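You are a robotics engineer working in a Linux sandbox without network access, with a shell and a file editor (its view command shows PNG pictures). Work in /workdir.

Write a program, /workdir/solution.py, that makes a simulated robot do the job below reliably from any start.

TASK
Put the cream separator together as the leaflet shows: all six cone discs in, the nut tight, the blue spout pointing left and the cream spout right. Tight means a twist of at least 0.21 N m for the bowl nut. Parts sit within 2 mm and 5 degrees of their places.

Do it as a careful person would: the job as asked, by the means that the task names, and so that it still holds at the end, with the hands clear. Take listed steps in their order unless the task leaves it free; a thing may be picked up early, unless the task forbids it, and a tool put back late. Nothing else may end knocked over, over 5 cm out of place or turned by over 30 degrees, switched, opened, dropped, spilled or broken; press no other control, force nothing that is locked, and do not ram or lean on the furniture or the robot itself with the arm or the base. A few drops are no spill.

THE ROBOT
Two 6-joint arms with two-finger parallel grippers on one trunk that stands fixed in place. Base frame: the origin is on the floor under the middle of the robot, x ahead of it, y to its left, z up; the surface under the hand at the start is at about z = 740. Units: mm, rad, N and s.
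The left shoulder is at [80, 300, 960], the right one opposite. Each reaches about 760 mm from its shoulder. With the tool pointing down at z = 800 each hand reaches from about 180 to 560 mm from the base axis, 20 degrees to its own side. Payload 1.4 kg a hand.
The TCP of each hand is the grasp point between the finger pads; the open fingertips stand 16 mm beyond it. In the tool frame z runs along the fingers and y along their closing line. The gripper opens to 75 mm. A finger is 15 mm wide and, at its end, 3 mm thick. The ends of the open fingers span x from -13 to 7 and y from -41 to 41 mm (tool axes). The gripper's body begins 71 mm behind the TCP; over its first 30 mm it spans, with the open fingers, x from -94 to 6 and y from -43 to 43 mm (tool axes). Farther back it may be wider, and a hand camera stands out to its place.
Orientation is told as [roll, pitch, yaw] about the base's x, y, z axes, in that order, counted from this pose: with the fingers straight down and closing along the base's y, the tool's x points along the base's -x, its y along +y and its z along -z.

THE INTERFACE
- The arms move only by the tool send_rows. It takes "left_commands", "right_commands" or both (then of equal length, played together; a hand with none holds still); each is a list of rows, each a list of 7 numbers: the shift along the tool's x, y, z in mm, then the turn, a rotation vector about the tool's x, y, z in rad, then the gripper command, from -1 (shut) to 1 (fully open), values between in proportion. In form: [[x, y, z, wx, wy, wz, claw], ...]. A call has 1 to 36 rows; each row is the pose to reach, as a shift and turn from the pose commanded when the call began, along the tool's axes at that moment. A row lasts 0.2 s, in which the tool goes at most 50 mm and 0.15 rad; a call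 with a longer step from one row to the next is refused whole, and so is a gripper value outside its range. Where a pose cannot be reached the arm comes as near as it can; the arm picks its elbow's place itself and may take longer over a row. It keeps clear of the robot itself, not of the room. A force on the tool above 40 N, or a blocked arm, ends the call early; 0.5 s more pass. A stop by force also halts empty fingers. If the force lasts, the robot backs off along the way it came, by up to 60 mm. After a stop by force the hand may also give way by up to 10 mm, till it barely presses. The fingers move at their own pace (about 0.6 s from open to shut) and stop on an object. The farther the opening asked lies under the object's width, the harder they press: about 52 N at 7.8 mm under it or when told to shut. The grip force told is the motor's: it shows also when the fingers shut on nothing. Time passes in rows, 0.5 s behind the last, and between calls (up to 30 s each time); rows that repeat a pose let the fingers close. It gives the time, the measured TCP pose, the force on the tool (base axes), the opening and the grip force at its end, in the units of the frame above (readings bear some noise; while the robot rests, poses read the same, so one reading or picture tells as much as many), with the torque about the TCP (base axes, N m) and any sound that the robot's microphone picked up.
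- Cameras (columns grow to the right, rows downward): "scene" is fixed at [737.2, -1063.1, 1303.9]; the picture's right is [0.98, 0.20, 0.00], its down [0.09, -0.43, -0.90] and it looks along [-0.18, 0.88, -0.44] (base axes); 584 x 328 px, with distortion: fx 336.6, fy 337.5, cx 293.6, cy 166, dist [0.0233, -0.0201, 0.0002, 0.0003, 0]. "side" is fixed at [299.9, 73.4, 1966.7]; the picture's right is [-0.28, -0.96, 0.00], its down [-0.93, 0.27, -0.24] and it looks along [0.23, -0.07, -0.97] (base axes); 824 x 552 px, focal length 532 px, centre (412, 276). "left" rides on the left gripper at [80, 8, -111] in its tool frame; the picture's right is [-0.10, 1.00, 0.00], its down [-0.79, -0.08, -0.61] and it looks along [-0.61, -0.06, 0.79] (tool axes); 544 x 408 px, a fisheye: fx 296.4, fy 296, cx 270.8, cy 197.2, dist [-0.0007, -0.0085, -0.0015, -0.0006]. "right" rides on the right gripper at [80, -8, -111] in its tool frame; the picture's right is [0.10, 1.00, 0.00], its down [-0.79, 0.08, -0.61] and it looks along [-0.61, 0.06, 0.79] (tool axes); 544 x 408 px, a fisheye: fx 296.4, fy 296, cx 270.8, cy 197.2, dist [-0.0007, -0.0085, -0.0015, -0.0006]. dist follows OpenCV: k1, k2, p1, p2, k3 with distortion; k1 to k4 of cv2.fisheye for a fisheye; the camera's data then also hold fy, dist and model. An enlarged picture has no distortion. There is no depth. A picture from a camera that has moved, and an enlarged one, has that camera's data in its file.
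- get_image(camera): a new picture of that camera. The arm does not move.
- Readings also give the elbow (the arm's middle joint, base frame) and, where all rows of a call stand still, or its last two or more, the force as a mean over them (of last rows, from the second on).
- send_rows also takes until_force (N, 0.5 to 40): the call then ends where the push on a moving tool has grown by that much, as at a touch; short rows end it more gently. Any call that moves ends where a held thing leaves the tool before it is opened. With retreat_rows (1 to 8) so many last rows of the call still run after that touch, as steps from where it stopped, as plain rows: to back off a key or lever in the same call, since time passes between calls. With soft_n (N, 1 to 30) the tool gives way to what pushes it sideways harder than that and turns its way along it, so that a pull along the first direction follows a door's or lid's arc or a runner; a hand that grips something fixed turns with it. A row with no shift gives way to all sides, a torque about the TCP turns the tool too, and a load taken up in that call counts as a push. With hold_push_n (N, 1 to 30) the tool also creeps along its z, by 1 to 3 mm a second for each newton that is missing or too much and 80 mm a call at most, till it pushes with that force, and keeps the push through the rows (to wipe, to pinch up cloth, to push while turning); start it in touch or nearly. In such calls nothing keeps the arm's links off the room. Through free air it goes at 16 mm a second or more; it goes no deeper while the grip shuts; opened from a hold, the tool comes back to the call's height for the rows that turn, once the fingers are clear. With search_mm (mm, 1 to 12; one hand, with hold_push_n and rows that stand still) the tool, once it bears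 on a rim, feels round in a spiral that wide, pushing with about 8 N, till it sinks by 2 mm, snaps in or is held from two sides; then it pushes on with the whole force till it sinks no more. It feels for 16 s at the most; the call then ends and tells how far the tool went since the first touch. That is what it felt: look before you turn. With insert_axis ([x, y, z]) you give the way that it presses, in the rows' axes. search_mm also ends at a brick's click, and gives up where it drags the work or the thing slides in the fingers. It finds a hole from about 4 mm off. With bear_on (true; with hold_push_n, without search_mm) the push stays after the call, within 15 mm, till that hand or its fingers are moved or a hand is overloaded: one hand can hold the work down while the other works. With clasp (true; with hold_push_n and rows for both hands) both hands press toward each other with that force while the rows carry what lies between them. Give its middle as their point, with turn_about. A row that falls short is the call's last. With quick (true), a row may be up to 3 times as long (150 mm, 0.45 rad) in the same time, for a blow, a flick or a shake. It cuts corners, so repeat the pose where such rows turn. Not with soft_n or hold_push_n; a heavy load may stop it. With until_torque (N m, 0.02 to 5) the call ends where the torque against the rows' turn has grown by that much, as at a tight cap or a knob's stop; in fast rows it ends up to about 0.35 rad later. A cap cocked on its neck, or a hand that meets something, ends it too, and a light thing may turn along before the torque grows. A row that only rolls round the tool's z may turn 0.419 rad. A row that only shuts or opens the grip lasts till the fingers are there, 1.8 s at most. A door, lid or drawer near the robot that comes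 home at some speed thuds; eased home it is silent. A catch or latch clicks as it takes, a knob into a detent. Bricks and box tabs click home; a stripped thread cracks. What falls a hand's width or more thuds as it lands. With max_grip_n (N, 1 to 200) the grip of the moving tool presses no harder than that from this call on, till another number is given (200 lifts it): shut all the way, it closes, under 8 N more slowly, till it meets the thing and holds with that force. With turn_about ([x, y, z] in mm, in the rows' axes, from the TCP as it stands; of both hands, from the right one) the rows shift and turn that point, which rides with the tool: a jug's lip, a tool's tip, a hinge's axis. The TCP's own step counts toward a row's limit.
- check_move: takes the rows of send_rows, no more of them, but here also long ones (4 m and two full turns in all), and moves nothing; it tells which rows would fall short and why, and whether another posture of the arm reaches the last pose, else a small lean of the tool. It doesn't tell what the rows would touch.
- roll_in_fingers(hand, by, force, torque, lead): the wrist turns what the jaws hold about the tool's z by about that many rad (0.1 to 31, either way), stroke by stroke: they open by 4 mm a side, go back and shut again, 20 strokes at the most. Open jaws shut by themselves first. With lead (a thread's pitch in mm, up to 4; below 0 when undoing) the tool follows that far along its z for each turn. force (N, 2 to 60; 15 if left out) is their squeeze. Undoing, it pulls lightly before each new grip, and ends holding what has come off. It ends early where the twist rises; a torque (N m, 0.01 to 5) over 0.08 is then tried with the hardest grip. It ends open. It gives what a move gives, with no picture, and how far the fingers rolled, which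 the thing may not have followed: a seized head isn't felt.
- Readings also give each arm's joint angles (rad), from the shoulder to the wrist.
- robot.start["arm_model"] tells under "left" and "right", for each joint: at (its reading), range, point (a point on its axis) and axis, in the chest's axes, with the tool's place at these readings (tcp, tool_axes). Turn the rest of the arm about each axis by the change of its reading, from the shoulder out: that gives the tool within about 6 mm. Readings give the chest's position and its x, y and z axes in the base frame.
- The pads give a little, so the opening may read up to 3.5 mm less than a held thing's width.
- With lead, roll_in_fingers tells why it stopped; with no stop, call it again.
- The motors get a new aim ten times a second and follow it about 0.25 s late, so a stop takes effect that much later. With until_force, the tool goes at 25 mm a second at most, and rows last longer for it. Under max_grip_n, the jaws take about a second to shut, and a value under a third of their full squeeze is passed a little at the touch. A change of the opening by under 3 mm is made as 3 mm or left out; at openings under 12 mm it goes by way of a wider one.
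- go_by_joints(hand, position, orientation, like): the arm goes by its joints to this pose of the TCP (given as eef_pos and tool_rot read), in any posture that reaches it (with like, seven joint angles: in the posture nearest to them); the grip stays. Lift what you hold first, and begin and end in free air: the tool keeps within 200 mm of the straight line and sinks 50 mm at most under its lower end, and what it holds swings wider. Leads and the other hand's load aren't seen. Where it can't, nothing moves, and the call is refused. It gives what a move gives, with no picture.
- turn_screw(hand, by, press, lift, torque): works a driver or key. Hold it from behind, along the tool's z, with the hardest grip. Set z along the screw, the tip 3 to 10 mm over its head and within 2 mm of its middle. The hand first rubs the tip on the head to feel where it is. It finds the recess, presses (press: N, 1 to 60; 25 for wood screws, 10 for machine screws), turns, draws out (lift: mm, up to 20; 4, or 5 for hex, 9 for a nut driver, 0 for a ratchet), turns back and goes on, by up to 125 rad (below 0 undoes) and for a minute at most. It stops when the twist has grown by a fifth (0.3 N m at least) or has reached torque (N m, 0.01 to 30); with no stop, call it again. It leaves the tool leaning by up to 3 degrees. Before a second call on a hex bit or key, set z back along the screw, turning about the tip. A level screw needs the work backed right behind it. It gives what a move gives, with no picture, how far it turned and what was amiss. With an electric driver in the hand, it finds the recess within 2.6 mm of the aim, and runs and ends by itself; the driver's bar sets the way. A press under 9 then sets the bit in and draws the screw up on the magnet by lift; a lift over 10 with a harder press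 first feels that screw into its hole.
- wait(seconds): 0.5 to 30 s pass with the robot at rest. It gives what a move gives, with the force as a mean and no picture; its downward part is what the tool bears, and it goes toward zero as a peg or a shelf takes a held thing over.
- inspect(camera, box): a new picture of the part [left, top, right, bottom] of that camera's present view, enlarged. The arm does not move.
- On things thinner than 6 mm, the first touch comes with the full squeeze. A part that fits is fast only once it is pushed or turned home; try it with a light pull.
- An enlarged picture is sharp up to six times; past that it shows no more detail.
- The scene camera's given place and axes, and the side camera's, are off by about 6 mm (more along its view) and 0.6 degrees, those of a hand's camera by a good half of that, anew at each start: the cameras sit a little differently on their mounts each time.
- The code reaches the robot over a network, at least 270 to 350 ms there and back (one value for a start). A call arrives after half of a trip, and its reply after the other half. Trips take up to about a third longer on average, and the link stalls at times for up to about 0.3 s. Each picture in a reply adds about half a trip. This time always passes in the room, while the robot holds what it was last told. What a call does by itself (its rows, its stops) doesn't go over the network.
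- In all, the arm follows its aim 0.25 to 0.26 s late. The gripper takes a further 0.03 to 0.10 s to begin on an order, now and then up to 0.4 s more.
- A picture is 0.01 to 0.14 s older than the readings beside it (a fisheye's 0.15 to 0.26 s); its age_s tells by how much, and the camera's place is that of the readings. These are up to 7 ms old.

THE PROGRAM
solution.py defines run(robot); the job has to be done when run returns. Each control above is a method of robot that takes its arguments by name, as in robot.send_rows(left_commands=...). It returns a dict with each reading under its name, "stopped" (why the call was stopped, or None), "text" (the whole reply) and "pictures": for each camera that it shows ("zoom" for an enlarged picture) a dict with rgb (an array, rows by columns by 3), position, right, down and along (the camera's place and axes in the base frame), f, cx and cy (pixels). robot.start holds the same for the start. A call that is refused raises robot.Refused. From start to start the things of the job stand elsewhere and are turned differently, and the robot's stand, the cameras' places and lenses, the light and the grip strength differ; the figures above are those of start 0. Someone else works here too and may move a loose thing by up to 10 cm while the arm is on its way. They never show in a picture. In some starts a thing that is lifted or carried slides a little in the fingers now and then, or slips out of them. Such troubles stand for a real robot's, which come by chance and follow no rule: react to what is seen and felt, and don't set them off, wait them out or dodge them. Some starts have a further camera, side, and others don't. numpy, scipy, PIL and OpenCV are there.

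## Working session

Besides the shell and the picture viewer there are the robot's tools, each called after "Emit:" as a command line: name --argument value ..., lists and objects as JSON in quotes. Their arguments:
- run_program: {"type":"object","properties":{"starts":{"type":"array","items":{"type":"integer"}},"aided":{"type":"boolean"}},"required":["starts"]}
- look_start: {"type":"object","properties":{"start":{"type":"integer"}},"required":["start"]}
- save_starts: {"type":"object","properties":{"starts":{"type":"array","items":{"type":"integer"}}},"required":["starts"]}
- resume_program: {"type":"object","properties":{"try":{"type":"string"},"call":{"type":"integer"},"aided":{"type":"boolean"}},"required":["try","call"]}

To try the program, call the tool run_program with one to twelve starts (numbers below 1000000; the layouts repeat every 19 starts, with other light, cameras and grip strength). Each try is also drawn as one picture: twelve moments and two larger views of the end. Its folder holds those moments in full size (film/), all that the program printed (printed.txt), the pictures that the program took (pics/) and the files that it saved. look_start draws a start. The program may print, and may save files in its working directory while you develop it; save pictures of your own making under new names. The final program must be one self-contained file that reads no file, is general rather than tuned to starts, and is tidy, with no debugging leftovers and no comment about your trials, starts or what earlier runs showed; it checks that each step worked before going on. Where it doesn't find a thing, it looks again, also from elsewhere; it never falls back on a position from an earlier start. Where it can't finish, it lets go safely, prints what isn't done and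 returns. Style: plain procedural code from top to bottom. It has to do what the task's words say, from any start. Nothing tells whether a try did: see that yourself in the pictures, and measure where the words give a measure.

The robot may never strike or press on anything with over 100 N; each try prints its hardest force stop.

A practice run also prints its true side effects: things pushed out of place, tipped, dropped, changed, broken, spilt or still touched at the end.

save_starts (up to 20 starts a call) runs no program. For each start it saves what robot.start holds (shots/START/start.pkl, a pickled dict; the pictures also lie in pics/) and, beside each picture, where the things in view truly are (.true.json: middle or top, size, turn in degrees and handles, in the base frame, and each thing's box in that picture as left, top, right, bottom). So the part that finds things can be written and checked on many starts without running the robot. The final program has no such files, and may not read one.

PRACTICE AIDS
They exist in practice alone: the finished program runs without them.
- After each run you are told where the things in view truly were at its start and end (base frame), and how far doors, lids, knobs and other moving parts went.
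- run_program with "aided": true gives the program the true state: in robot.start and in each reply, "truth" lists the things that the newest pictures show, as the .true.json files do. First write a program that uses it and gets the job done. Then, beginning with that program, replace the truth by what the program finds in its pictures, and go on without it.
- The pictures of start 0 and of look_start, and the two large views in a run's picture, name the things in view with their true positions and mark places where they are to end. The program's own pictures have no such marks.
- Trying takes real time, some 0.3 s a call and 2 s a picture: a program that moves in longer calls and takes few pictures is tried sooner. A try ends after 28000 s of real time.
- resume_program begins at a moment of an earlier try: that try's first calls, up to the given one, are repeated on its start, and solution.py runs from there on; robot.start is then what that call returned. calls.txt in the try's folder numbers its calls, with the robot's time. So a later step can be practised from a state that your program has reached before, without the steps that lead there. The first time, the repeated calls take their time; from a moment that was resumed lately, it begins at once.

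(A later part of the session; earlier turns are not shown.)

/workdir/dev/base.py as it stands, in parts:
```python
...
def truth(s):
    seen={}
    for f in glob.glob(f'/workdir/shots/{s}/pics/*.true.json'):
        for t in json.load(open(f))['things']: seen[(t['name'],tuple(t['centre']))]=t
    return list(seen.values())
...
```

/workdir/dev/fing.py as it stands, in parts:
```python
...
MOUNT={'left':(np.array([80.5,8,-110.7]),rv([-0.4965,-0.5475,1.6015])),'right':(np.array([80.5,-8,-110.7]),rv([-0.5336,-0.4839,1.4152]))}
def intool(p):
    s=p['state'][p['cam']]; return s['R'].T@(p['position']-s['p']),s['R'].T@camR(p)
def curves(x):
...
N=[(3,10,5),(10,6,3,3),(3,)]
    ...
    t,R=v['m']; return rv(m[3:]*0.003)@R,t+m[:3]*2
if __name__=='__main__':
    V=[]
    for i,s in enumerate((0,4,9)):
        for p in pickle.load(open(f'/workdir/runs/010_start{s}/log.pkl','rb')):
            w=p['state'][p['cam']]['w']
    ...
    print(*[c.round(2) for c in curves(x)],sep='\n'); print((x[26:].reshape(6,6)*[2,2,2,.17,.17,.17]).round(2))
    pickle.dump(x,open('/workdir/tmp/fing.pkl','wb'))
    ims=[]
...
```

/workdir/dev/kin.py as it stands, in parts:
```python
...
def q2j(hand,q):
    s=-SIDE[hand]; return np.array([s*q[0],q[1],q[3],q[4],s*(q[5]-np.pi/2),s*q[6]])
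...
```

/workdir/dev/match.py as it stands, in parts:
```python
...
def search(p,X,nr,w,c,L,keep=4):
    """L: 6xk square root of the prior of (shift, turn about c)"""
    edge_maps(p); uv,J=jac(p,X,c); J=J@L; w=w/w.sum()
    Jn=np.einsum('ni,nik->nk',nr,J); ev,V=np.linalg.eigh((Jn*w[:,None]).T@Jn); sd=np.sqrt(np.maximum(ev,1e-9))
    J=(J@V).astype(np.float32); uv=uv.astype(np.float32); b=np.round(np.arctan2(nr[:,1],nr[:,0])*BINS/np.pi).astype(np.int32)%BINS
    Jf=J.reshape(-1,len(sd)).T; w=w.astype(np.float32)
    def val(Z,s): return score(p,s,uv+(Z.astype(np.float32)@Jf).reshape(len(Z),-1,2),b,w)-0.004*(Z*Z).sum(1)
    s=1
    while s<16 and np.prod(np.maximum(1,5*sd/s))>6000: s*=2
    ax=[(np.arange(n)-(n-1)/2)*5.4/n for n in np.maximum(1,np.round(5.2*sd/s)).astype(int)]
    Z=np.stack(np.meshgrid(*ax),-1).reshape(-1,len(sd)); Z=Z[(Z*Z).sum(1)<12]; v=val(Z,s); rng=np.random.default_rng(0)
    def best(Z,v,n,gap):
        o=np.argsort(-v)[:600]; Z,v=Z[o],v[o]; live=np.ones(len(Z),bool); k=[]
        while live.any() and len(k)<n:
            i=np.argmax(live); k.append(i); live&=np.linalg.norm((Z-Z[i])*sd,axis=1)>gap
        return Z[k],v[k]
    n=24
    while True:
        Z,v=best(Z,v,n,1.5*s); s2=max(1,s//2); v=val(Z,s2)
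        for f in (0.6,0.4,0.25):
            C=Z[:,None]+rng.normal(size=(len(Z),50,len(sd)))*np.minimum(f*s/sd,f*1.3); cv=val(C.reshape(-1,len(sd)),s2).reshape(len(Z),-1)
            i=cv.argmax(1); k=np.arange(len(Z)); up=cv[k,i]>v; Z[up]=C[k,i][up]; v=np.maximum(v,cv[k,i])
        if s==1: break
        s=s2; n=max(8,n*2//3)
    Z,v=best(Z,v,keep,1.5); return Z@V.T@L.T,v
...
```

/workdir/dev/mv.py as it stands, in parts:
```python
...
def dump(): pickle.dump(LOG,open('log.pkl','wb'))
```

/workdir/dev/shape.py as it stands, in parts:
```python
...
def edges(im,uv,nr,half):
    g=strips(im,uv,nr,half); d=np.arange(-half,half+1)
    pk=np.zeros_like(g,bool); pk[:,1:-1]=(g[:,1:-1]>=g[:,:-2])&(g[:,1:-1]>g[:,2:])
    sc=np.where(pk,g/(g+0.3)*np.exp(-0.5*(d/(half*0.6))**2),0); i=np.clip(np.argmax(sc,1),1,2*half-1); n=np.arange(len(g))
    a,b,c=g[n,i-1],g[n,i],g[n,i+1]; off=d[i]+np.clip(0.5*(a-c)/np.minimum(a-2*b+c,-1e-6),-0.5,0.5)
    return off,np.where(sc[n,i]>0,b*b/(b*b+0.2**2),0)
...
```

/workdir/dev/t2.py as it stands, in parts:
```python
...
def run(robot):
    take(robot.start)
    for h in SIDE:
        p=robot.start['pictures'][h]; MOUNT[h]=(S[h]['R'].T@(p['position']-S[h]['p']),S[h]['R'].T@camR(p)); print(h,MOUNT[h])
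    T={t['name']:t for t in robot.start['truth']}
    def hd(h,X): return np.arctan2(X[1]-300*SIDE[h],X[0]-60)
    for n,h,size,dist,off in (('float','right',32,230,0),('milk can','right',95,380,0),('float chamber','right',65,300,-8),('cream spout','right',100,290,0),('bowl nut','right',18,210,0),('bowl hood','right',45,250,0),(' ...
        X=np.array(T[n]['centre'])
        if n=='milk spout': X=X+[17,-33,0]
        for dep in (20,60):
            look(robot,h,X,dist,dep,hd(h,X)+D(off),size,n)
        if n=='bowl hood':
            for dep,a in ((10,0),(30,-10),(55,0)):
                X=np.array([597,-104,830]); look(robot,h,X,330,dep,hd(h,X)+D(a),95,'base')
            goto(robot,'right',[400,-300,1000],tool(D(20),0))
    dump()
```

View /workdir/tmp/a.png

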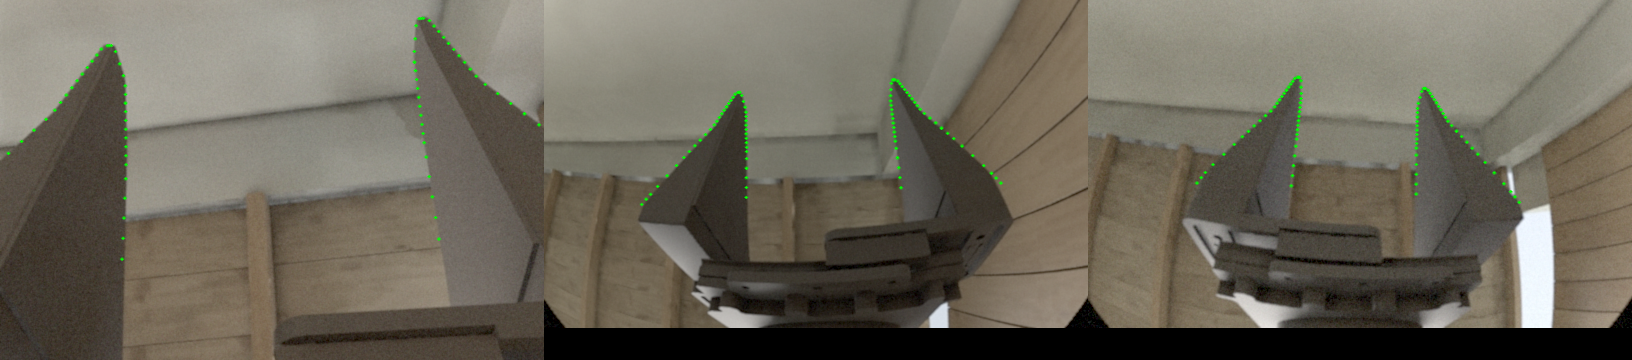

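```bash
mkdir -p /workdir/src; cd /workdir/src; cat > 01_geometry.py <<'E'
"""Puts the cream separator together. Units: mm, rad, N. Poses are 4 x 4 matrices."""
import cv2
import numpy as np
from scipy.spatial.transform import Rotation

TABLE = 740.0
SIDE = {'left': 1.0, 'right': -1.0}
DOWN = np.diag([-1.0, 1.0, -1.0])
DEG = np.pi / 180


# ---------------------------------------------------------------- poses

def pose(place=(0, 0, 0), axes=None):
    T = np.eye(4)
    T[:3, 3] = place
    if axes is not None:
        T[:3, :3] = axes
    return T


def turn(vector):
    return cv2.Rodrigues(np.array(vector, float))[0]


def turn_vector(axes):
    return Rotation.from_matrix(axes).as_rotvec()


def spin(axis, angle):
    c, s = np.cos(angle), np.sin(angle)
    i, j = (axis + 1) % 3, (axis + 2) % 3
    R = np.eye(3)
    R[i, i], R[i, j], R[j, i], R[j, j] = c, -s, s, c
    return R


def inverse(T):
    return pose(-T[:3, 3] @ T[:3, :3], T[:3, :3].T)


def carry_points(T, points):
    return np.asarray(points, float) @ T[:3, :3].T + T[:3, 3]


def shifted(T, shift):
    return pose(T[:3, 3] + shift, T[:3, :3])


def nudged(T, change):
    """T shifted by change[:3] and turned about its own origin by change[3:], in the outer frame's axes."""
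    return pose(T[:3, 3] + change[:3], turn(change[3:]) @ T[:3, :3])


def difference(T, origin):
    return np.r_[T[:3, 3] - origin[:3, 3], turn_vector(T[:3, :3] @ origin[:3, :3].T)]


def wrap(angle):
    return (angle + np.pi) % (2 * np.pi) - np.pi


def yaw_of(T):
    return np.arctan2(T[1, 0], T[0, 0])


def lean_of(T):
    return np.arccos(np.clip(T[2, 2], -1, 1))


def tool_axes(tilt, heading):
    """Fingers tilted from straight down toward the heading, closing along a level line."""
    return spin(2, heading) @ spin(1, -tilt) @ DOWN


E
cat > 02_shapes.py <<'E'
# ---------------------------------------------------------------- shapes of the parts
# Every part is a turned shape: (radius, height, edge weight) round its section, anticlockwise.

SECTION = {
    'base': [(0, 0, 0), (72, 0, .6), (72, 8, .6), (50, 16, 0), (43, 35, 0), (42, 94, 0), (61.5, 94, 1), (61.5, 106, 1),
             (58.5, 106, .7), (58.5, 100, 0), (37, 100, 0), (37, 108, 1), (31, 108, .5), (31, 110.5, .7), (16, 128, .7),
             (8.85, 128, .5), (8.85, 186, .5), (7.35, 189, 1), (0, 189, 0)],
    'ring': [(31.6, 0, 1), (36, 0, 1), (36, 4, 1), (31.6, 4, 1)],
    'disc': [(28, 0, 0), (30, 0, 1), (30, 1.45, 1), (16, 18.1, 1), (9.5, 18.1, 1), (9.5, 16.5, 0), (15, 16.5, 0)],
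    'necked disc': [(28, 0, 0), (30, 0, 1), (30, 1.45, 1), (16, 18.1, 1), (12.5, 18.1, .5), (12.5, 36.2, 1),
                    (9.5, 36.2, 1), (9.5, 16.5, 0), (15, 16.5, 0)],
    'hood': [(32, 0, 0), (35, 0, 1), (35, 30, 1), (16.5, 52, 1), (16.5, 67, 1), (9.45, 67, 1), (9.45, 50, 0),
             (32, 28, 0)],
    'nut': [(9.3, 0, 0), (15.1, 0, 1), (15.1, 12, 1), (9.3, 12, 1)],
    'milk spout': [(48, 0, 0), (57, 0, .5), (57, 6, 0), (61.5, 6, 1), (61.5, 42, 1), (58.45, 42, 1), (58.45, 9, 0),
                   (50.3, 8.6, .3), (33, 60, 1), (30.85, 60, 1)],
    'cream spout': [(49, 0, 0), (57, 0, .5), (57, 6, 0), (61.5, 6, 1), (61.5, 42, 1), (58.45, 42, 1), (58.45, 9.5, 0),
                    (51, 9.5, .3), (21, 42, 1), (18.76, 42, 1)],
    'chamber': [(0, 0, 0), (56.6, 0, .5), (56.6, 6, 0), (61.5, 6, 1), (61.5, 9, 1), (36, 26, 1), (36, 56, 1),
                (33, 56, 1), (33, 26, .5), (0, 26, 0)],
    'float': [(0, 0, 0), (29, 0, 1), (29, 8, 1), (6, 10.7, .5), (6, 25, 1), (0, 25, 0)],
    'can': [(0, 0, 0), (31, 0, .3), (31, 15, 0), (84.5, 42, 1), (88, 86, 1), (84.5, 86, 1), (79.4, 42.5, .3),
            (25, 17, 0), (0, 17, 0)],
    'tube': [(0, 0, 0), (9, 0, .3), (7.5, 74, 1), (0, 74, 0)],
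}
SECTION = {kind: np.array(rows, float) for kind, rows in SECTION.items()}
TUBE = pose((61.5, 0, 17), spin(1, np.pi / 2 + 0.108))
RADIUS = {kind: rows[:, 0].max() for kind, rows in SECTION.items()}
HEIGHT = {kind: rows[:, 1].max() for kind, rows in SECTION.items()}

# A finger's outline as the hand's camera sees it, in tool axes, y counted outward from its pad.
FINGER_INNER = np.array([(5.99, 0, 13.21), (-5.28, 0, 13.49), (-20.14, 0, -4.13), (-32.84, 0, -25.34)])
FINGER_OUTER = np.array([(5.75, 2.69, 13.67), (5.76, 7.55, -13.3), (5.97, 16.02, -33.99), (5.86, 22.97, -50.31),
                         (9.47, 22.71, -60.29)])


def solids(kind, T):
    """The turned shapes that make up a part, each with its pose."""
    return [(kind, T), ('tube', T @ TUBE)] if kind.endswith('spout') else [(kind, T)]


def hidden(points, eye, section):
    """Which points a turned shape hides from the eye (all in the shape's frame)."""
    sight = eye - points
    r0, z0 = section[:, 0:1], section[:, 1:2]
    r1, z1 = np.roll(r0, -1), np.roll(z0, -1)
    z1 = np.where(np.abs(z1 - z0) < 0.02, z0 + 0.02, z1)
    slope = (r1 - r0) / (z1 - z0)
    u, v = r0 + slope * (points[:, 2] - z0), slope * sight[:, 2]
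    a = (sight[:, :2] ** 2).sum(1) - v * v
    b = (points[:, :2] * sight[:, :2]).sum(1) - u * v
    c = (points[:, :2] ** 2).sum(1) - u * u
    covered = np.zeros(len(points), bool)
    with np.errstate(all='ignore'):
        root = np.sqrt(b * b - a * c)
        for s in ((-b - root) / a, (-b + root) / a):
            z = points[:, 2] + s * sight[:, 2]
            covered |= ((s > 0) & (s < 1) & ((z - z0) * (z - z1) < 0)).any(0)
    return covered


def turned_edges(kind, eye, step):
    """The edges of a turned shape that show from the eye: points, directions and weights in its frame."""
    section = SECTION[kind]
    corner, weight = section[:, :2], section[:, 2]
    run = np.roll(corner, -1, 0) - corner
    length = np.linalg.norm(run, axis=1)
    normal = np.c_[run[:, 1], -run[:, 0]] / length[:, None]
    rows = []
    for i in np.flatnonzero(weight):
        count = max(12, int(2 * np.pi * corner[i, 0] / step))
        angle = np.arange(count) * 2 * np.pi / count
        toward = np.c_[eye[0] * np.cos(angle) + eye[1] * np.sin(angle), np.full(count, eye[2])] - corner[i]
        crease = (toward @ normal[i] > 0) & (toward @ normal[i - 1] > 0)
        strength = weight[i] * np.where(crease, 0.05 if kind == 'ring' else 0.6, 1)
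        rows.append(np.c_[angle, strength, np.tile(np.r_[corner[i], normal[i] + normal[i - 1], 0, 0, 1], (count, 1))])
        if normal[i, 0] < 0.2 or length[i] < 2 or not weight[(i + 1) % len(weight)]:
            continue
        graze = (normal[i] @ corner[i] - normal[i, 1] * eye[2]) / (normal[i, 0] * np.hypot(*eye[:2]) + 1e-9)
        if abs(graze) < 0.98:
            count = max(1, int(length[i] / step))
            along = corner[i] + (np.arange(count)[:, None] + 0.5) / count * run[i]
            for sign in (-1, 1):
                angle = np.arctan2(eye[1], eye[0]) + sign * np.arccos(graze)
                rows.append(np.c_[np.tile([angle, 1], (count, 1)), along,
                                  np.tile(np.r_[normal[i], run[i] / length[i], 0], (count, 1))])
    angle, strength, r, z, out_r, out_z, run_r, run_z, around = np.vstack(rows).T
    c, s = np.cos(angle), np.sin(angle)
    points = np.c_[r * c, r * s, z]
    shown = ~hidden(points + 0.1 * np.c_[out_r * c, out_r * s, out_z], eye, section)
    return points[shown], np.c_[run_r * c - around * s, run_r * s + around * c, run_z][shown], strength[shown]


def part_edges(kind, T, eye, step, blockers=()):
    """The edges of a part that show from the eye, past its own solids and the blockers, in the part's frame."""
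    found = []
    for shape, local in solids(kind, np.eye(4)):
        points, directions, weights = turned_edges(shape, carry_points(inverse(T @ local), eye), step)
        world = carry_points(T @ local, points)
        shown = np.ones(len(points), bool)
        for other, place in [s for s in solids(kind, T) if s[0] != shape] + list(blockers):
            back = inverse(place)
            shown &= ~hidden(carry_points(back, world + 0.002 * (eye - world)), carry_points(back, eye), SECTION[other])
        found.append((carry_points(local, points[shown]), directions[shown] @ local[:3, :3].T, weights[shown]))
    return [np.concatenate(column) for column in zip(*found)]


def finger_edges(opening):
    points, directions = [], []
    tip = FINGER_OUTER[0] * [1, 0, 1] + [[0, 0.5, 0], [0, 2, 0]]
    for line, counts in ((FINGER_INNER, (3, 10, 5)), (FINGER_OUTER, (10, 6, 3, 3)), (tip, (4,))):
        for a, b, count in zip(line, line[1:], counts):
            along = a + (np.arange(count)[:, None] + 0.5) / count * (b - a) + [0, opening / 2, 0]
            for sign in (1, -1):
                points.append(along * [1, sign, 1])
                directions.append(np.tile((b - a) / np.linalg.norm(b - a) * [1, sign, 1], (count, 1)))
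    points = np.vstack(points)
    return points, np.vstack(directions), np.ones(len(points))


E
cat > 03_pictures.py <<'E'
# ---------------------------------------------------------------- pictures and edges

BINS = 12


def project(picture, points):
    """Pixels of points given in the camera's frame."""
    x, y, z = np.moveaxis(points, -1, 0)
    if picture.get('model') == 'fisheye':
        r = np.hypot(x, y) + 1e-9
        angle = np.arctan2(r, z)
        scale = angle * np.polyval([*picture['dist'][::-1], 1], angle ** 2) / r
    else:
        scale = 1 / np.maximum(z, 1)
        if picture.get('dist') is not None:
            scale = scale * np.polyval([*picture['dist'][1::-1], 1], np.minimum((x * x + y * y) * scale ** 2, 2))
    return np.stack([picture['f'] * x * scale + picture['cx'],
                     picture.get('fy', picture['f']) * y * scale + picture['cy']], -1)


def camera_pose(picture):
    u, _, vt = np.linalg.svd(np.array([picture['right'], picture['down'], picture['along']], float).T)
    return pose(picture['position'], u @ vt)


def sample(image, pixels):
    pixels = pixels.astype(np.float32)
    return cv2.remap(image, pixels[..., 0], pixels[..., 1], cv2.INTER_LINEAR, borderMode=cv2.BORDER_REPLICATE)


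def find_edges(picture):
    """Adds a softened picture and maps of its thin edges, one for each direction."""
    soft = cv2.GaussianBlur(np.sqrt(picture['rgb'].astype(np.float32) + 4), (0, 0), 0.9)
    gx, gy = cv2.Sobel(soft, -1, 1, 0) / 8, cv2.Sobel(soft, -1, 0, 1) / 8
    xx, xy, yy = [cv2.GaussianBlur(a.sum(2), (0, 0), 0.8) for a in (gx * gx, gx * gy, gy * gy)]
    size, angle = np.sqrt(np.hypot(xx - yy, 2 * xy)), 0.5 * np.arctan2(2 * xy, xx - yy)
    noise = float(np.percentile(np.sqrt(xx + yy), 35))
    grid = np.stack(np.meshgrid(np.arange(size.shape[1]), np.arange(size.shape[0])), -1).astype(np.float32)
    across = np.stack([np.cos(angle), np.sin(angle)], -1)
    near = {k: sample(size, grid + k * across) for k in (-3, -1, 1, 3)}
    sharp = size - 0.7 * np.minimum(near[3], near[-3])
    edge = (size >= np.maximum(near[1], near[-1])) * sharp ** 2 / (sharp ** 2 + (2 * noise + 0.03) ** 2)
    edge = edge / np.abs(across).max(2) * picture['free']
    off = [np.abs((angle * BINS / np.pi - k + BINS / 2) % BINS - BINS / 2) for k in range(BINS)]
    picture.update(soft=soft, noise=noise, levels={},
                   thin=[(edge * np.clip(1.5 - d, 0, 1)).astype(np.float32) for d in off])


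def edge_level(picture, blur):
    """The edge maps spread by `blur` pixels, less their local mean so that clutter scores nothing."""
    if blur not in picture['levels']:
        shrink, maps = max(1, blur // 2), []
        for edge in picture['thin']:
            edge = edge[:edge.shape[0] // shrink * shrink, :edge.shape[1] // shrink * shrink]
            edge = cv2.resize(edge, None, fx=1 / shrink, fy=1 / shrink, interpolation=cv2.INTER_AREA)
            edge = np.minimum(cv2.GaussianBlur(edge, (0, 0), blur / shrink) * blur * 2.5, 1)
            window = (8 * blur // shrink) | 1
            maps.append(np.pad(edge - 0.7 * cv2.blur(edge, (window, window)), 1))
        picture['levels'][blur] = shrink, np.array(maps)
    return picture['levels'][blur]


def edge_score(picture, blur, pixels, normals, weights):
    """How well outlines (one to each row of pixels) lie on the picture's edges, from 0 to about 0.7."""
    shrink, maps = edge_level(picture, blur)
    _, rows, columns = maps.shape
    direction = np.round(np.arctan2(normals[:, 1], normals[:, 0]) * BINS / np.pi).astype(np.int32) % BINS
    x = np.clip((pixels[..., 0] + 0.5) / shrink + 1, 0, columns - 1).astype(np.int32)
    y = np.clip((pixels[..., 1] + 0.5) / shrink + 1, 0, rows - 1).astype(np.int32)
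    return maps.ravel()[(direction * rows + y) * columns + x] @ (weights / weights.sum()).astype(np.float32)


def drawn(picture, T, edges):
    """Edges of a body whose pose in the camera is T: pixels, normals, weights, and how the pixels move with T."""
    points = carry_points(T, edges[0])
    pixels = project(picture, points)
    rows, columns = picture['free'].shape
    at = np.clip(np.round(pixels).astype(int), 0, [columns - 1, rows - 1])
    keep = picture['free'][at[:, 1], at[:, 0]] & (points[:, 2] > 5)
    points, pixels = points[keep], pixels[keep]
    slope = np.stack([project(picture, points + 0.05 * e) - pixels for e in np.eye(3)], -1) / 0.05
    along = np.einsum('nij,nj->ni', slope, edges[1][keep] @ T[:3, :3].T)
    normals = np.c_[along[:, 1], -along[:, 0]] / (np.linalg.norm(along, axis=1, keepdims=True) + 1e-9)
    moves = np.concatenate([slope, np.cross((points - T[:3, 3])[:, None], slope)], -1)
    return pixels, normals, edges[2][keep], moves


def best_few(guesses, scores, count, scale, gap):
    order = np.argsort(-scores)[:600]
    guesses, scores = guesses[order], scores[order]
    alive, kept = np.ones(len(order), bool), []
    while alive.any() and len(kept) < count:
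        kept.append(np.argmax(alive))
        alive &= np.linalg.norm((guesses - guesses[kept[-1]]) * scale, axis=1) > gap
    return guesses[kept], scores[kept]


def search(picture, pixels, normals, weights, moves):
    """The best few changes, in standard deviations, that lay the outline on the picture's edges; coarse to fine."""
    across = np.einsum('ni,nik->nk', normals, moves)
    values, modes = np.linalg.eigh((across * weights[:, None]).T @ across / weights.sum())
    reach = np.sqrt(np.maximum(values[-6:], 1e-9))
    modes = modes[:, -6:]
    flat = (moves @ modes).reshape(-1, len(reach)).T.astype(np.float32)
    pixels = pixels.astype(np.float32)

    def score(guesses, blur):
        placed = pixels + (guesses.astype(np.float32) @ flat).reshape(len(guesses), -1, 2)
        return edge_score(picture, blur, placed, normals, weights) - 0.004 * (guesses ** 2).sum(1)

    blur = 1
    while blur < 32 and np.prod(np.maximum(1, 5 * reach / blur)) > 6000:
        blur *= 2
    counts = np.maximum(1, np.round(5.2 * reach / blur)).astype(int)
    guesses = np.stack(np.meshgrid(*[(np.arange(n) - (n - 1) / 2) * 5.4 / n for n in counts]), -1)
    guesses = guesses.reshape(-1, len(reach))
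    guesses = guesses[(guesses ** 2).sum(1) < 12]
    scores, count, dice = score(guesses, blur), 24, np.random.default_rng(0)
    while blur:
        guesses = best_few(guesses, scores, count, reach, 1.5 * blur)[0]
        finer = max(1, blur // 2)
        scores = score(guesses, finer)
        for spread in (0.6, 0.4, 0.25):
            tries = dice.normal(size=(len(guesses), 50, len(reach))) * spread * np.minimum(blur / reach, 1.3)
            tries += guesses[:, None]
            results = score(tries.reshape(-1, len(reach)), finer).reshape(len(guesses), -1)
            better = results.max(1) > scores
            guesses[better] = tries[np.arange(len(guesses)), results.argmax(1)][better]
            scores = np.maximum(scores, results.max(1))
        blur, count = blur // 2, max(8, count * 2 // 3)
    return best_few(guesses, scores, 3, reach, 2)[0] @ modes.T


def edge_offsets(picture, pixels, normals, half):
    """How far along each normal the nearest clear edge lies, and how clear it is."""
    steps = np.arange(-half - 1, half + 2)
    line = pixels[:, None] + steps[:, None] * normals[:, None]
    sideways = np.c_[-normals[:, 1], normals[:, 0]][:, None]
    strip = sum(sample(picture['soft'], line + k * sideways) for k in (-2, -1, 0, 1, 2)) / 5
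    contrast = np.linalg.norm(strip[:, 2:] - strip[:, :-2], axis=2)
    a, b, c = contrast[:, :-2], contrast[:, 1:-1], contrast[:, 2:]
    merit = ((b >= a) & (b > c)) * b / (b + 0.3) * np.exp(-0.5 * (steps[2:-2] / (0.6 * half)) ** 2)
    at = np.arange(len(merit)), merit.argmax(1)
    a, b, c = a[at], b[at], c[at]
    offsets = steps[2:-2][at[1]] + np.clip(0.5 * (a - c) / np.minimum(a - 2 * b + c, -1e-6), -0.5, 0.5)
    return offsets, (merit[at] > 0) * b * b / (b * b + (3 * picture['noise'] + 0.08) ** 2)


E
cd ../dev; cat > core.py <<'E'
import glob,pickle,sys,os,json,time
def load(*names,g=None):
    for f in sorted(glob.glob('/workdir/src/*.py')):
        if not names or os.path.basename(f)[:2] in names: exec(compile(open(f).read(),f,'exec'),g)
E
cat > armfit.py <<'E'
from core import *; load('01','02','03',g=globals())
from base import montage, truth
from fing import MOUNT
NAME={'sealing ring':'ring','cone disc':'disc','bowl hood':'hood','bowl nut':'nut','float chamber':'chamber','milk can':'can'}
def true_things(tr):
    out=[]
    for t in tr:
        k=NAME.get(t['name'],t['name'])
        if k not in SECTION: continue
        y=t['yaw']*DEG; c=np.array(t['centre'][:2])
        if k.endswith('spout'): c=c-37*np.array([np.cos(y),np.sin(y)])
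        out.append([k,pose([*c,t['foot_top_z'][0]],spin(2,y))])
    return out
def hand_mask(p,camtool,w):
    m=np.full(p['rgb'].shape[:2],255,np.uint8); B=inverse(camtool)
    poly=np.vstack([FINGER_OUTER[::-1],FINGER_INNER,[(-60,0,-62),(7,0,-71),(7,24,-71)]])
    for s in (1,-1):
        q=np.vstack([np.linspace(a,b,4) for a,b in zip(poly,np.roll(poly,-1,0))]); q=(q+[0,w/2,0])*[1,s,1]
        cv2.fillPoly(m,[np.round(project(p,carry_points(B,q))).astype(np.int32)],0)
    m[295:]=0; m[:1]=0; m[:,:1]=0; m[:,-1:]=0
    yy,xx=np.mgrid[:408,:544]; m[np.hypot(xx-p['cx'],yy-p['cy'])>308]=0
    return cv2.erode(m,np.ones((11,11),np.uint8))>0
def scene_edges(things,C,f,px):
    E=[];ids=[]
    for i,(k,T) in enumerate(things):
        d=np.linalg.norm(T[:3,3]-C[:3,3]); bl=[s for j,(k2,T2) in enumerate(things) if j!=i and k2!='ring' and np.linalg.norm(T2[:3,3]-C[:3,3])<d+30 for s in solids(k2,T2)]
        P,D,W=part_edges(k,T,C[:3,3],px*d/f,bl); E.append((carry_points(T,P),D@T[:3,:3].T,W)); ids.append(np.full(len(P),i))
    return [np.concatenate(c) for c in zip(*E)],np.concatenate(ids)
def cam_moves(p,C,E):
    # pixel motion for a change of the camera (shift, turn about itself, base axes)
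    c=carry_points(inverse(C),E[0]); d=E[1]@C[:3,:3]
    px,nr,w,mv=drawn(p,np.eye(4),(c,d,E[2])); R=C[:3,:3].T
    return px,nr,w,-np.concatenate([mv[...,:3]@R,mv[...,3:]@R],-1)
def solve(p,C,things,sp=8,sa=0.045):
    best=[]
    E,_=scene_edges(things,C,p['f'],9); px,nr,w,mv=cam_moves(p,C,E); L=np.diag([sp]*3+[sa]*3)
    if len(px)<40: return None
    for z in search(p,px,nr,w,mv@L):
        C1=nudged(C,L@z)
        E,_=scene_edges(things,C1,p['f'],7); px,nr,w,mv=cam_moves(p,C1,E); L2=np.diag([3]*3+[0.012]*3)
        if len(px)<40: continue
        C1=nudged(C1,L2@search(p,px,nr,w,mv@L2)[0])
        E,_=scene_edges(things,C1,p['f'],4)
        for half in (4,3,3,2,2):
            px,nr,w,mv=cam_moves(p,C1,E); off,cl=edge_offsets(p,px,nr,half); A=np.einsum('ni,nik->nk',nr,mv); x=np.zeros(6)
            for _ in range(4):
                ww=w*cl/(1+((off-A@x)/(half/4))**2); H=(A*ww[:,None]).T@A; x=np.linalg.solve(H+np.diag([.01]*3+[100]*3),A.T@(ww*off))
            C1=nudged(C1,x)
        best.append((edge_score(p,1,px,nr,w),C1,H,len(px)))
    return max(best,key=lambda b:b[0]) if best else None
if __name__=='__main__':
    np.set_printoptions(suppress=True,precision=1,linewidth=160)
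    fx=pickle.load(open('/workdir/tmp/fing.pkl','rb'))[26:].reshape(6,6)*[2,2,2,.003,.003,.003]
    i=int(sys.argv[1]); s=(0,4,9)[i]; out=[]
    things=true_things(truth(s))
    for p in pickle.load(open(f'/workdir/runs/010_start{s}/log.pkl','rb')):
        if p['tag']!='arm': continue
        h=p['cam']; st=p['state'][h]; Tt=pose(st['p'],st['R']); M=nudged(inverse(Tt)@camera_pose(p),fx[2*i+(h=='left')])
        p['free']=hand_mask(p,M,st['w']); find_edges(p); r=solve(p,Tt@M,things)
        if r is None: print('none'); continue
        sc,C,H,n=r; d=difference(C@inverse(M),Tt)
        print(h[0],round(float(sc),2),n,np.array(st['q'])*57.3,d[:3],d[3:]/DEG)
        out.append(dict(h=h,sc=sc,n=n,C=C,M=M,T=Tt,q=st['q'],H=H))
    pickle.dump(out,open(f'/workdir/tmp/arm{s}.pkl','wb'))
E
time OMP_NUM_THREADS=1 python armfit.py 0
```

```text
l 0.24 968 [ 0.1  8.2  0.  80.1 72.2 90.  -0.1] [-6.2 -2.9  5.9] [ 1.9 -2.9 -3.2]
l 0.21 640 [ 2.3 21.2  0.  89.6 36.7 76.4  0.9] [-2.4 -0.4  5.1] [ 2.  -3.2 -2.8]
l 0.25 1240 [ 62.9  29.4   0.  102.9   4.3 134.2  36.4] [-5.6 -4.4  2.1] [ 2.1 -1.9 -2.1]
l 0.26 663 [10.3 31.6  0.  61.7 73.8 97.  26.2] [-3.2 -2.4  2.7] [ 0.8 -2.2 -3.6]
l 0.26 583 [ 30.5  21.5   0.  109.7  10.4 123.6  16.6] [-3.1 -1.7  4.5] [ 1.3 -0.9 -2. ]
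l 0.28 919 [ 45.    2.8   0.  124.3   2.8 113.5  18.1] [-9.6 -0.7  9.9] [ 2.2 -2.3 -1.7]
l 0.24 1052 [37.5 39.   0.  59.3 62.3 90.6  1.5] [-2.6 -6.   1. ] [ 0.4 -2.8 -3.3]
l 0.3 989 [  4.8  -7.    0.  113.1  44.2  78.1 -31.4] [-1.6 -0.2  6.1] [ 1.5 -3.3 -3. ]
l 0.29 996 [  2.3  -7.3   0.  113.4  44.5  76.7 -33.7] [-1.6 -0.6  6.1] [ 1.6 -3.4 -3.1]
l 0.3 992 [  4.6  -7.5   0.  113.7  43.9  77.5 -31.9] [-1.4  0.9  6.2] [ 1.4 -3.4 -2.9]
l 0.29 968 [  4.7  -7.6   0.  111.6  46.1  77.6 -31.9] [-1.2  1.2  6.3] [ 1.4 -3.3 -3. ]
l 0.29 981 [  4.6  -7.6   0.  113.6  44.1  77.6 -31.9] [-1.5  0.9  6.2] [ 1.5 -3.4 -3. ]
l 0.26 959 [ 36.7  -2.8   0.  127.1   7.5 104.9  13.3] [-5.6 -0.8  9.4] [ 2.  -2.5 -2.1]
l 0.26 1005 [ 33.8  10.3   0.   90.   57.5 110.3  40.5] [-5.  -6.9  3.2] [ 1.2 -1.8 -3.3]
l 0.24 764 [ -7.5  -9.7   0.  133.6  13.5  74.6   8.5] [-4.1 -0.3  6. ] [ 3.  -3.2 -2.4]
l 0.26 927 [  9.2  51.9   0.   34.9  79.5  86.9 -10.7] [-1.4 -0.5  3.6] [ 0.7 -2.7 -3.4]
l 0.21 858 [ 20.5  30.7   0.   70.8  47.9  64.3 -36.2] [0.6 2.5 7.9] [ 0.8 -3.7 -2.3]
l 0.24 1126 [ 32.8  -6.6   0.  139.6  -0.6  91.3  -1.2] [-2.6 -2.7  6.8] [ 1.6 -3.5 -2.2]
l 0.21 983 [ 23.   44.7   0.   58.5  45.6  67.9 -32.2] [-0.4 -1.3  4.7] [ 0.6 -3.6 -2.7]
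l 0.22 1000 [ 21.7  44.3   0.   60.1  45.3  66.8 -33.7] [ 0.3 -1.2  3.9] [ 0.5 -3.6 -2.9]
l 0.22 984 [ 22.5  44.6   0.   58.5  45.5  67.  -33. ] [0.8 1.4 4.5] [ 0.5 -3.7 -2.4]
l 0.21 970 [ 22.6  45.    0.   55.8  48.1  66.9 -33. ] [0.3 0.8 4.5] [ 0.6 -3.8 -2.4]
l 0.21 985 [ 22.6  44.9   0.   58.1  45.8  67.  -32.9] [0.9 0.9 4.6] [ 0.5 -3.7 -2.4]
l 0.23 1176 [11.3 21.8  0.  70.5 72.6 89.6 -0.8] [ 0.3 -2.8  3.5] [ 0.7 -2.1 -3.6]
l 0.26 1010 [ 10.2  37.7   0.   64.5  58.9  73.2 -18. ] [-0.7 -1.7  3.1] [ 0.7 -3.5 -3.3]
l 0.22 879 [ 13.7 -15.2   0.  145.8   1.1  52.2 -28.7] [-3.6  0.4  7.3] [ 1.1 -4.8 -1.5]
l 0.24 977 [ 45.4  -6.7   0.  112.8  36.3 105.3  19. ] [-6.1 -5.1  4.1] [ 1.4 -3.1 -2.6]
l 0.31 1036 [ 40.  -18.2   0.  127.1  35.8 117.4  46.7] [-6.6 -6.6  4.5] [ 1.8 -2.1 -2.7]
l 0.27 1107 [ 16.   17.3   0.  102.4  27.2  81.7 -12.4] [-0.9 -2.6  5.7] [ 1.4 -3.2 -3. ]
l 0.26 1432 [ 47.7  -5.1   0.  116.6  39.5 112.3  33.5] [-4.8 -6.1  2.9] [ 1.2 -2.3 -2.9]
l 0.26 1428 [ 46.4  -7.3   0.  118.4  39.4 112.1  32.5] [-5.2 -6.6  3.4] [ 1.2 -2.3 -3.1]
l 0.27 1443 [ 47.7  -5.7   0.  117.2  39.5 112.5  33.7] [-4.9 -6.   2.7] [ 1.3 -2.4 -2.9]
l 0.26 1388 [ 47.8  -5.7   0.  114.8  42.1 112.5  33.7] [-4.8 -6.   2.9] [ 1.3 -2.3 -2.9]
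l 0.26 1421 [ 47.8  -5.7   0.  116.6  40.  112.5  33.7] [-5.  -6.1  2.8] [ 1.3 -2.4 -2.9]
l 0.23 992 [26.2 24.3  0.  75.6 56.4 91.9  0.9] [-2.6 -4.5  3.7] [ 0.9 -2.9 -3.5]
r 0.31 1111 [ 0.1  8.   0.  80.4 71.6 89.9 -0.1] [-3.3 -0.5 -0.8] [-1.9 -0.2 -2.1]
r 0.3 1254 [ -3.1  -7.2   0.  105.7  50.7  83.3 -25.8] [-3.9  0.7 -1.2] [-1.4  0.3 -2.2]
r 0.34 928 [-0.1 11.4  0.  97.4 55.7 97.2 25.5] [-1.1  1.3 -0.1] [-2.1 -0.3 -1.7]
r 0.3 1065 [ -5.   -6.9   0.  114.2  47.2  90.8   1.6] [-1.8  0.9 -1.4] [-1.5  0.1 -2. ]
r 0.31 960 [ 8.3 26.8  0.  76.2 63.9 94.5 30.2] [-1.  -0.5 -0.4] [-2.3 -0.6 -1.8]
r 0.24 1429 [-28.4 -11.6   0.  148.5   5.9  43.7 -43.8] [-0.5  1.8 -5.5] [-0.1  1.8 -2.1]
r 0.25 1203 [-13.3  22.4   0.   71.8  62.3  71.  -36.7] [-3.4  0.3 -0.1] [-1.7  1.3 -2.3]
r 0.27 1251 [ 20.5   3.2   0.  126.5   6.4  81.9  -8.2] [-0.3 -1.2 -2. ] [-1.3  0.  -2.7]
r 0.28 1262 [ 22.5   3.9   0.  126.4   6.1  83.3  -6.7] [-0.3 -1.5 -2. ] [-1.3 -0.1 -2.7]
r 0.27 1254 [ 20.8   3.5   0.  126.7   6.1  82.4  -7.7] [-1.   0.3 -2.1] [-1.3 -0.1 -2.5]
r 0.26 1210 [ 20.8   2.2   0.  125.5   8.8  82.4  -7.8] [-1.4 -0.1 -2. ] [-1.3 -0.1 -2.5]
r 0.27 1213 [ 20.8   2.8   0.  126.7   6.3  82.4  -7.8] [-1.  -0.1 -2.1] [-1.2 -0.1 -2.5]
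r 0.31 817 [ 10.8  12.9   0.  108.7  17.6  99.6  11.2] [-1.4  2.  -0.4] [-0.9 -0.3 -2.1]
r 0.33 844 [-10.4  -0.5   0.  120.6  26.7  93.7   5. ] [-1.9  2.  -1.5] [-1.   0.2 -2.2]
r 0.28 1452 [-16.9  11.8   0.  107.8  26.2  64.2 -52.1] [-1.8  2.  -3.3] [-0.8  1.3 -2.3]
r 0.32 990 [-32.9  11.6   0.  125.9  -3.   48.8 -33.4] [ 0.1  3.7 -5.3] [ 0.5  1.7 -2.4]
r 0.29 1281 [ -4.3  30.8   0.   61.1  74.9  81.8 -32.2] [-3.2  0.2  1.2] [-2.3  0.5 -1.9]
r 0.29 1373 [  9.7   3.5   0.  106.8  47.5  85.6 -25.9] [-2.1 -1.2 -0.2] [-2.  -0.2 -2.1]
r 0.31 1316 [  0.2  10.5   0.   96.4  49.8  80.1 -23. ] [-2.3  1.3 -0.5] [-2.   0.5 -1.9]
r 0.31 1308 [  1.8  10.6   0.   96.3  49.6  80.3 -21. ] [-2.3 -0.6 -0.3] [-2.   0.3 -2.2]
r 0.31 1309 [  0.2  10.8   0.   96.   49.7  79.9 -22.4] [-2.4  1.4 -0.5] [-2.   0.4 -2. ]
r 0.3 1303 [  0.2  10.8   0.   93.6  52.3  79.9 -22.4] [-2.3  1.2 -0.4] [-2.   0.5 -2. ]
r 0.31 1307 [  0.2  10.8   0.   95.6  50.2  79.9 -22.4] [-2.3  1.  -0.4] [-2.   0.4 -2. ]
r 0.34 1248 [ 5.4 14.1  0.  82.  71.4 90.1  0.7] [-1.8  0.5  0.2] [-2.4 -0.3 -1.8]
r 0.33 1207 [ 27.4  -6.1   0.  132.2   8.  102.8  31.2] [ 0.3 -1.5 -1.3] [-0.8 -0.8 -2.5]
r 0.31 1359 [ 28.3 -29.9   0.  149.2  16.1 109.5  18.7] [ 0.3 -1.9 -0.9] [-0.7 -1.1 -2.6]
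r 0.39 545 [  9.5  15.9   0.  106.1  26.  118.8  38.1] [-2.6  1.7  2.6] [-1.1 -1.  -1.5]
r 0.23 838 [ 24.3  -7.1   0.  143.6  -2.9  70.5 -43.1] [ 1.  -2.1 -3. ] [-1.4  0.4 -2.2]
r 0.34 1602 [ 38.3  29.5   0.   73.6  61.9 101.4  36.1] [-0.6  0.6 -1.5] [-2.1 -2.1 -1.4]
r 0.24 1228 [-18.1 -10.    0.  132.2  31.2  44.8 -55.7] [-3.  -0.  -5.4] [-1.   1.7 -1.7]
r 0.24 1207 [-15.7 -10.9   0.  133.4  29.5  45.5 -52.7] [-2.5 -2.  -5.4] [-1.1  1.7 -2.1]
r 0.23 1233 [-18.1 -10.1   0.  132.6  31.5  44.8 -55.7] [-3.  -0.2 -5.5] [-1.1  1.7 -1.7]
r 0.24 1198 [-18.1 -10.5   0.  130.5  34.1  44.8 -55.7] [-3.3 -0.6 -5.9] [-1.1  1.8 -1.7]
r 0.24 1225 [-18.1 -10.2   0.  132.   31.9  44.8 -55.7] [-3.1 -0.2 -5.4] [-1.1  1.7 -1.7]
r 0.28 1224 [ -5.4  31.7   0.   75.7  54.2  75.3 -32.1] [-1.9  0.  -0.4] [-2.   0.9 -2. ]
real	0m29.969s
user	0m27.529s
sys	0m2.532s
```

```bash
cd /workdir/dev; (OMP_NUM_THREADS=1 python armfit.py 1 >/tmp/o1 &  OMP_NUM_THREADS=1 python armfit.py 2 > /tmp/o2; wait); cat > armreg.py <<'E'
from core import *; load('01',g=globals())
from kin import q2j
np.set_printoptions(suppress=True,precision=2,linewidth=170)
def chain(hand,j):
    H=spin(2,j[0]); o=[np.array([60,300*SIDE[hand],960.])]; ax=[np.array([0,0,1.])]
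    p=o[0]+H@[20,0,0]; o.append(p); ax.append(H[:,1])
    p=p+H@spin(1,j[1])@[0,0,264]; o.append(p); ax.append(H[:,1])
    p=p+H@spin(1,j[1]+j[2])@[-60,0,245]; o.append(p); ax.append(H[:,1])
    R=H@spin(1,j[1]+j[2]+j[3]); p=p+R@[0,0,74]; o.append(p); ax.append(R[:,0]); R=R@spin(0,j[4]); o.append(p); ax.append(R[:,2]); R=R@spin(2,j[5])
    return np.array(o),np.array(ax),pose(p+R@[44,0,166.3],R)
def grav(o,ax,T):
    # masses: upper arm, forearm, wrist, hand
    ms=[(1,1.5,(o[1]+o[2])/2),(2,1.0,(o[2]+o[3])/2),(3,0.45,o[4]),(5,1.0,carry_points(T,[-35,0,-105]))]
    return np.array([sum(np.cross(c-o[i],[0,0,-9.81*m])@ax[i] for k,m,c in ms if k>=i) for i in range(6)])/1000
for s in (0,4,9):
  Ds=pickle.load(open(f'/workdir/tmp/arm{s}.pkl','rb'))
  for h in SIDE:
    D=[d for d in Ds if d['h']==h and d['sc']>0.15]
    rows=[]; prev=None
    for d in D:
        j=q2j(h,d['q']); o,ax,T=chain(h,j); Tt=d['T']; e=difference(d['C']@inverse(d['M']),Tt)
        J=np.vstack([np.cross(ax,Tt[:3,3]-o).T,ax.T]); g=grav(o,ax,T)
        sg=np.sign(j-prev) if prev is not None else np.zeros(6); prev=j
        Mm=np.block([[Tt[:3,:3],np.zeros((3,3))],[np.zeros((3,3)),Tt[:3,:3]]])
        Bs=np.block([[np.eye(3),np.cross(np.eye(3),Tt[:3,3]-o[0]).T],[np.zeros((3,3)),np.eye(3)]])
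        rows.append((e,J,g,sg,Mm,Bs,difference(T,Tt)))
    W=np.r_[[1/.7]*3,[1/(.15*DEG)]*3]
    for name,f,pr in (('off',lambda J,g,sg,M,B:np.c_[J,M],[.04]*6+[1]*3+[.005]*3),
                      ('off+grav',lambda J,g,sg,M,B:np.c_[J,M,J[:,1:4]*g[1:4]],[.04]*6+[1]*3+[.005]*3+[.01]*3),
                      ('all',lambda J,g,sg,M,B:np.c_[J,M,J[:,1:]*g[1:],J*sg,B],[.04]*6+[1]*3+[.005]*3+[.01]*5+[.005]*6+[2]*3+[.005]*3)):
        A=np.vstack([f(*r[1:6])*W[:,None] for r in rows]); y=np.concatenate([r[0]*W for r in rows]); w=np.ones(len(y))
        for _ in range(5):
            x=np.linalg.solve((A*w[:,None]).T@A+np.diag(1/np.array(pr)**2),A.T@(w*y)); r=y-A@x; w=1/(1+(r/3)**2)
        r=(r.reshape(-1,6)/W); r[:,3:]/=DEG
        print(s,h,name,len(D),'res',1.48*np.median(np.abs(r),0),'off',x[:6]/DEG)
        if name!='off': print('       mount',x[6:9],x[9:12]/DEG,'grav',x[12:17]/DEG,'back',x[17:23]/DEG,'base',x[23:26],x[26:]/DEG)
    print('   fk-read',np.std([r[6] for r in rows],0)*[1,1,1,57,57,57],np.mean([r[6] for r in rows],0)*[1,1,1,57,57,57])
E
python armreg.py
```

```text
0 left off 35 res [1.35 1.83 2.01 0.3  0.38 0.16] off [-0.48 -0.26  0.21 -1.55 -0.33  3.13]
0 left off+grav 35 res [1.59 2.25 1.59 0.25 0.22 0.17] off [-0.43 -1.08  1.17 -1.75 -0.21  3.2 ]
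       mount [ 4.58 -3.17 -3.43] [-0.47 -0.52  0.26] grav [ 0.07 -0.18  0.66] back [] base [] []
0 left all 35 res [0.48 1.04 1.04 0.1  0.14 0.15] off [ 0.12  0.24  0.24 -2.    0.07  3.47]
       mount [ 2.01 -0.98 -1.99] [ 0.02 -0.37  0.11] grav [ 0.03 -0.03  0.34  0.76  0.14] back [-0.13 -0.   -0.01  0.   -0.04 -0.01] base [-6.98 -3.03  0.59] [ 0.22 -0.85  0.  ]
   fk-read [0.2  0.27 0.33 0.05 0.08 0.06] [-0.   -0.01 -0.    0.   -0.   -0.01]
0 right off 35 res [0.6  1.45 0.76 0.25 0.2  0.18] off [ 0.97 -0.1  -0.06  0.46  2.81  2.  ]
0 right off+grav 35 res [0.64 1.52 0.69 0.2  0.2  0.18] off [ 0.95 -0.07 -0.06  0.4   2.81  1.98]
       mount [0.89 0.68 1.23] [ 0.21 -0.25 -0.01] grav [-0.01 -0.01  0.22] back [] base [] []
0 right all 35 res [0.46 0.56 0.36 0.12 0.12 0.09] off [ 0.83  0.37 -0.01  0.4   2.85  1.9 ]
       mount [ 0.51 -0.02 -0.38] [0.02 0.03 0.03] grav [ 0.03  0.02  0.21  0.66 -0.01] back [-0.11 -0.02 -0.    0.01  0.01 -0.02] base [ 1.09  2.09 -3.46] [ 0.07 -1.14  0.01]
   fk-read [0.24 0.21 0.3  0.04 0.06 0.06] [ 0.   -0.02  0.04  0.01 -0.   -0.01]
4 left off 35 res [0.8  1.15 1.51 0.16 0.15 0.11] off [ 0.07  0.59 -0.26  0.61 -0.55 -2.08]
4 left off+grav 35 res [0.8  1.11 1.45 0.12 0.16 0.11] off [ 0.08  0.48 -1.32  0.59 -0.51 -2.07]
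       mount [ 0.97  0.5  -0.43] [ 0.11 -0.5  -0.06] grav [0.01 0.18 0.14] back [] base [] []
4 left all 35 res [0.59 0.68 0.75 0.12 0.14 0.12] off [-0.13  0.64 -0.48  0.6  -0.23 -2.51]
       mount [ 1.61 -0.04 -0.54] [ 0.06 -0.42 -0.04] grav [ 0.02  0.09 -0.13  0.37  0.08] back [-0.12 -0.03 -0.02 -0.03 -0.03 -0.06] base [2.4  2.2  0.31] [ 0.22 -0.59 -0.  ]
   fk-read [0.25 0.2  0.36 0.05 0.07 0.07] [-0.06 -0.09 -0.01  0.    0.02 -0.01]
4 right off 35 res [0.78 1.48 1.3  0.2  0.16 0.17] off [-0.47 -1.04  0.93 -1.43 -1.5  -0.03]
4 right off+grav 35 res [0.59 1.53 0.91 0.18 0.11 0.15] off [-0.41 -1.75  0.34 -1.44 -1.4   0.03]
       mount [ 2.8   0.69 -2.21] [ 0.21 -0.48 -0.05] grav [0.1  0.11 0.13] back [] base [] []
4 right all 35 res [0.41 0.55 0.64 0.11 0.09 0.09] off [-0.36  0.23 -0.76 -1.42 -1.51  0.15]
       mount [ 1.   -0.11 -1.14] [ 0.15 -0.12 -0.  ] grav [ 0.03  0.1   0.06 -0.03  0.01] back [-0.07  0.   -0.01 -0.    0.04 -0.  ] base [-7.35 -0.74 -2.28] [-0.12 -0.78 -0.01]
   fk-read [0.2  0.23 0.29 0.05 0.06 0.06] [ 0.05  0.02  0.06  0.   -0.   -0.  ]bash:  2519 Killed                     OMP_NUM_THREADS=1 python armfit.py 2 > /tmp/o2
Traceback (most recent call last):
  File "/workdir/dev/armreg.py", line 16, in <module>
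    Ds=pickle.load(open(f'/workdir/tmp/arm{s}.pkl','rb'))
                   ~~~~^^^^^^^^^^^^^^^^^^^^^^^^^^^^^^^^^
FileNotFoundError: [Errno 2] No such file or directory: '/workdir/tmp/arm9.pkl'
```

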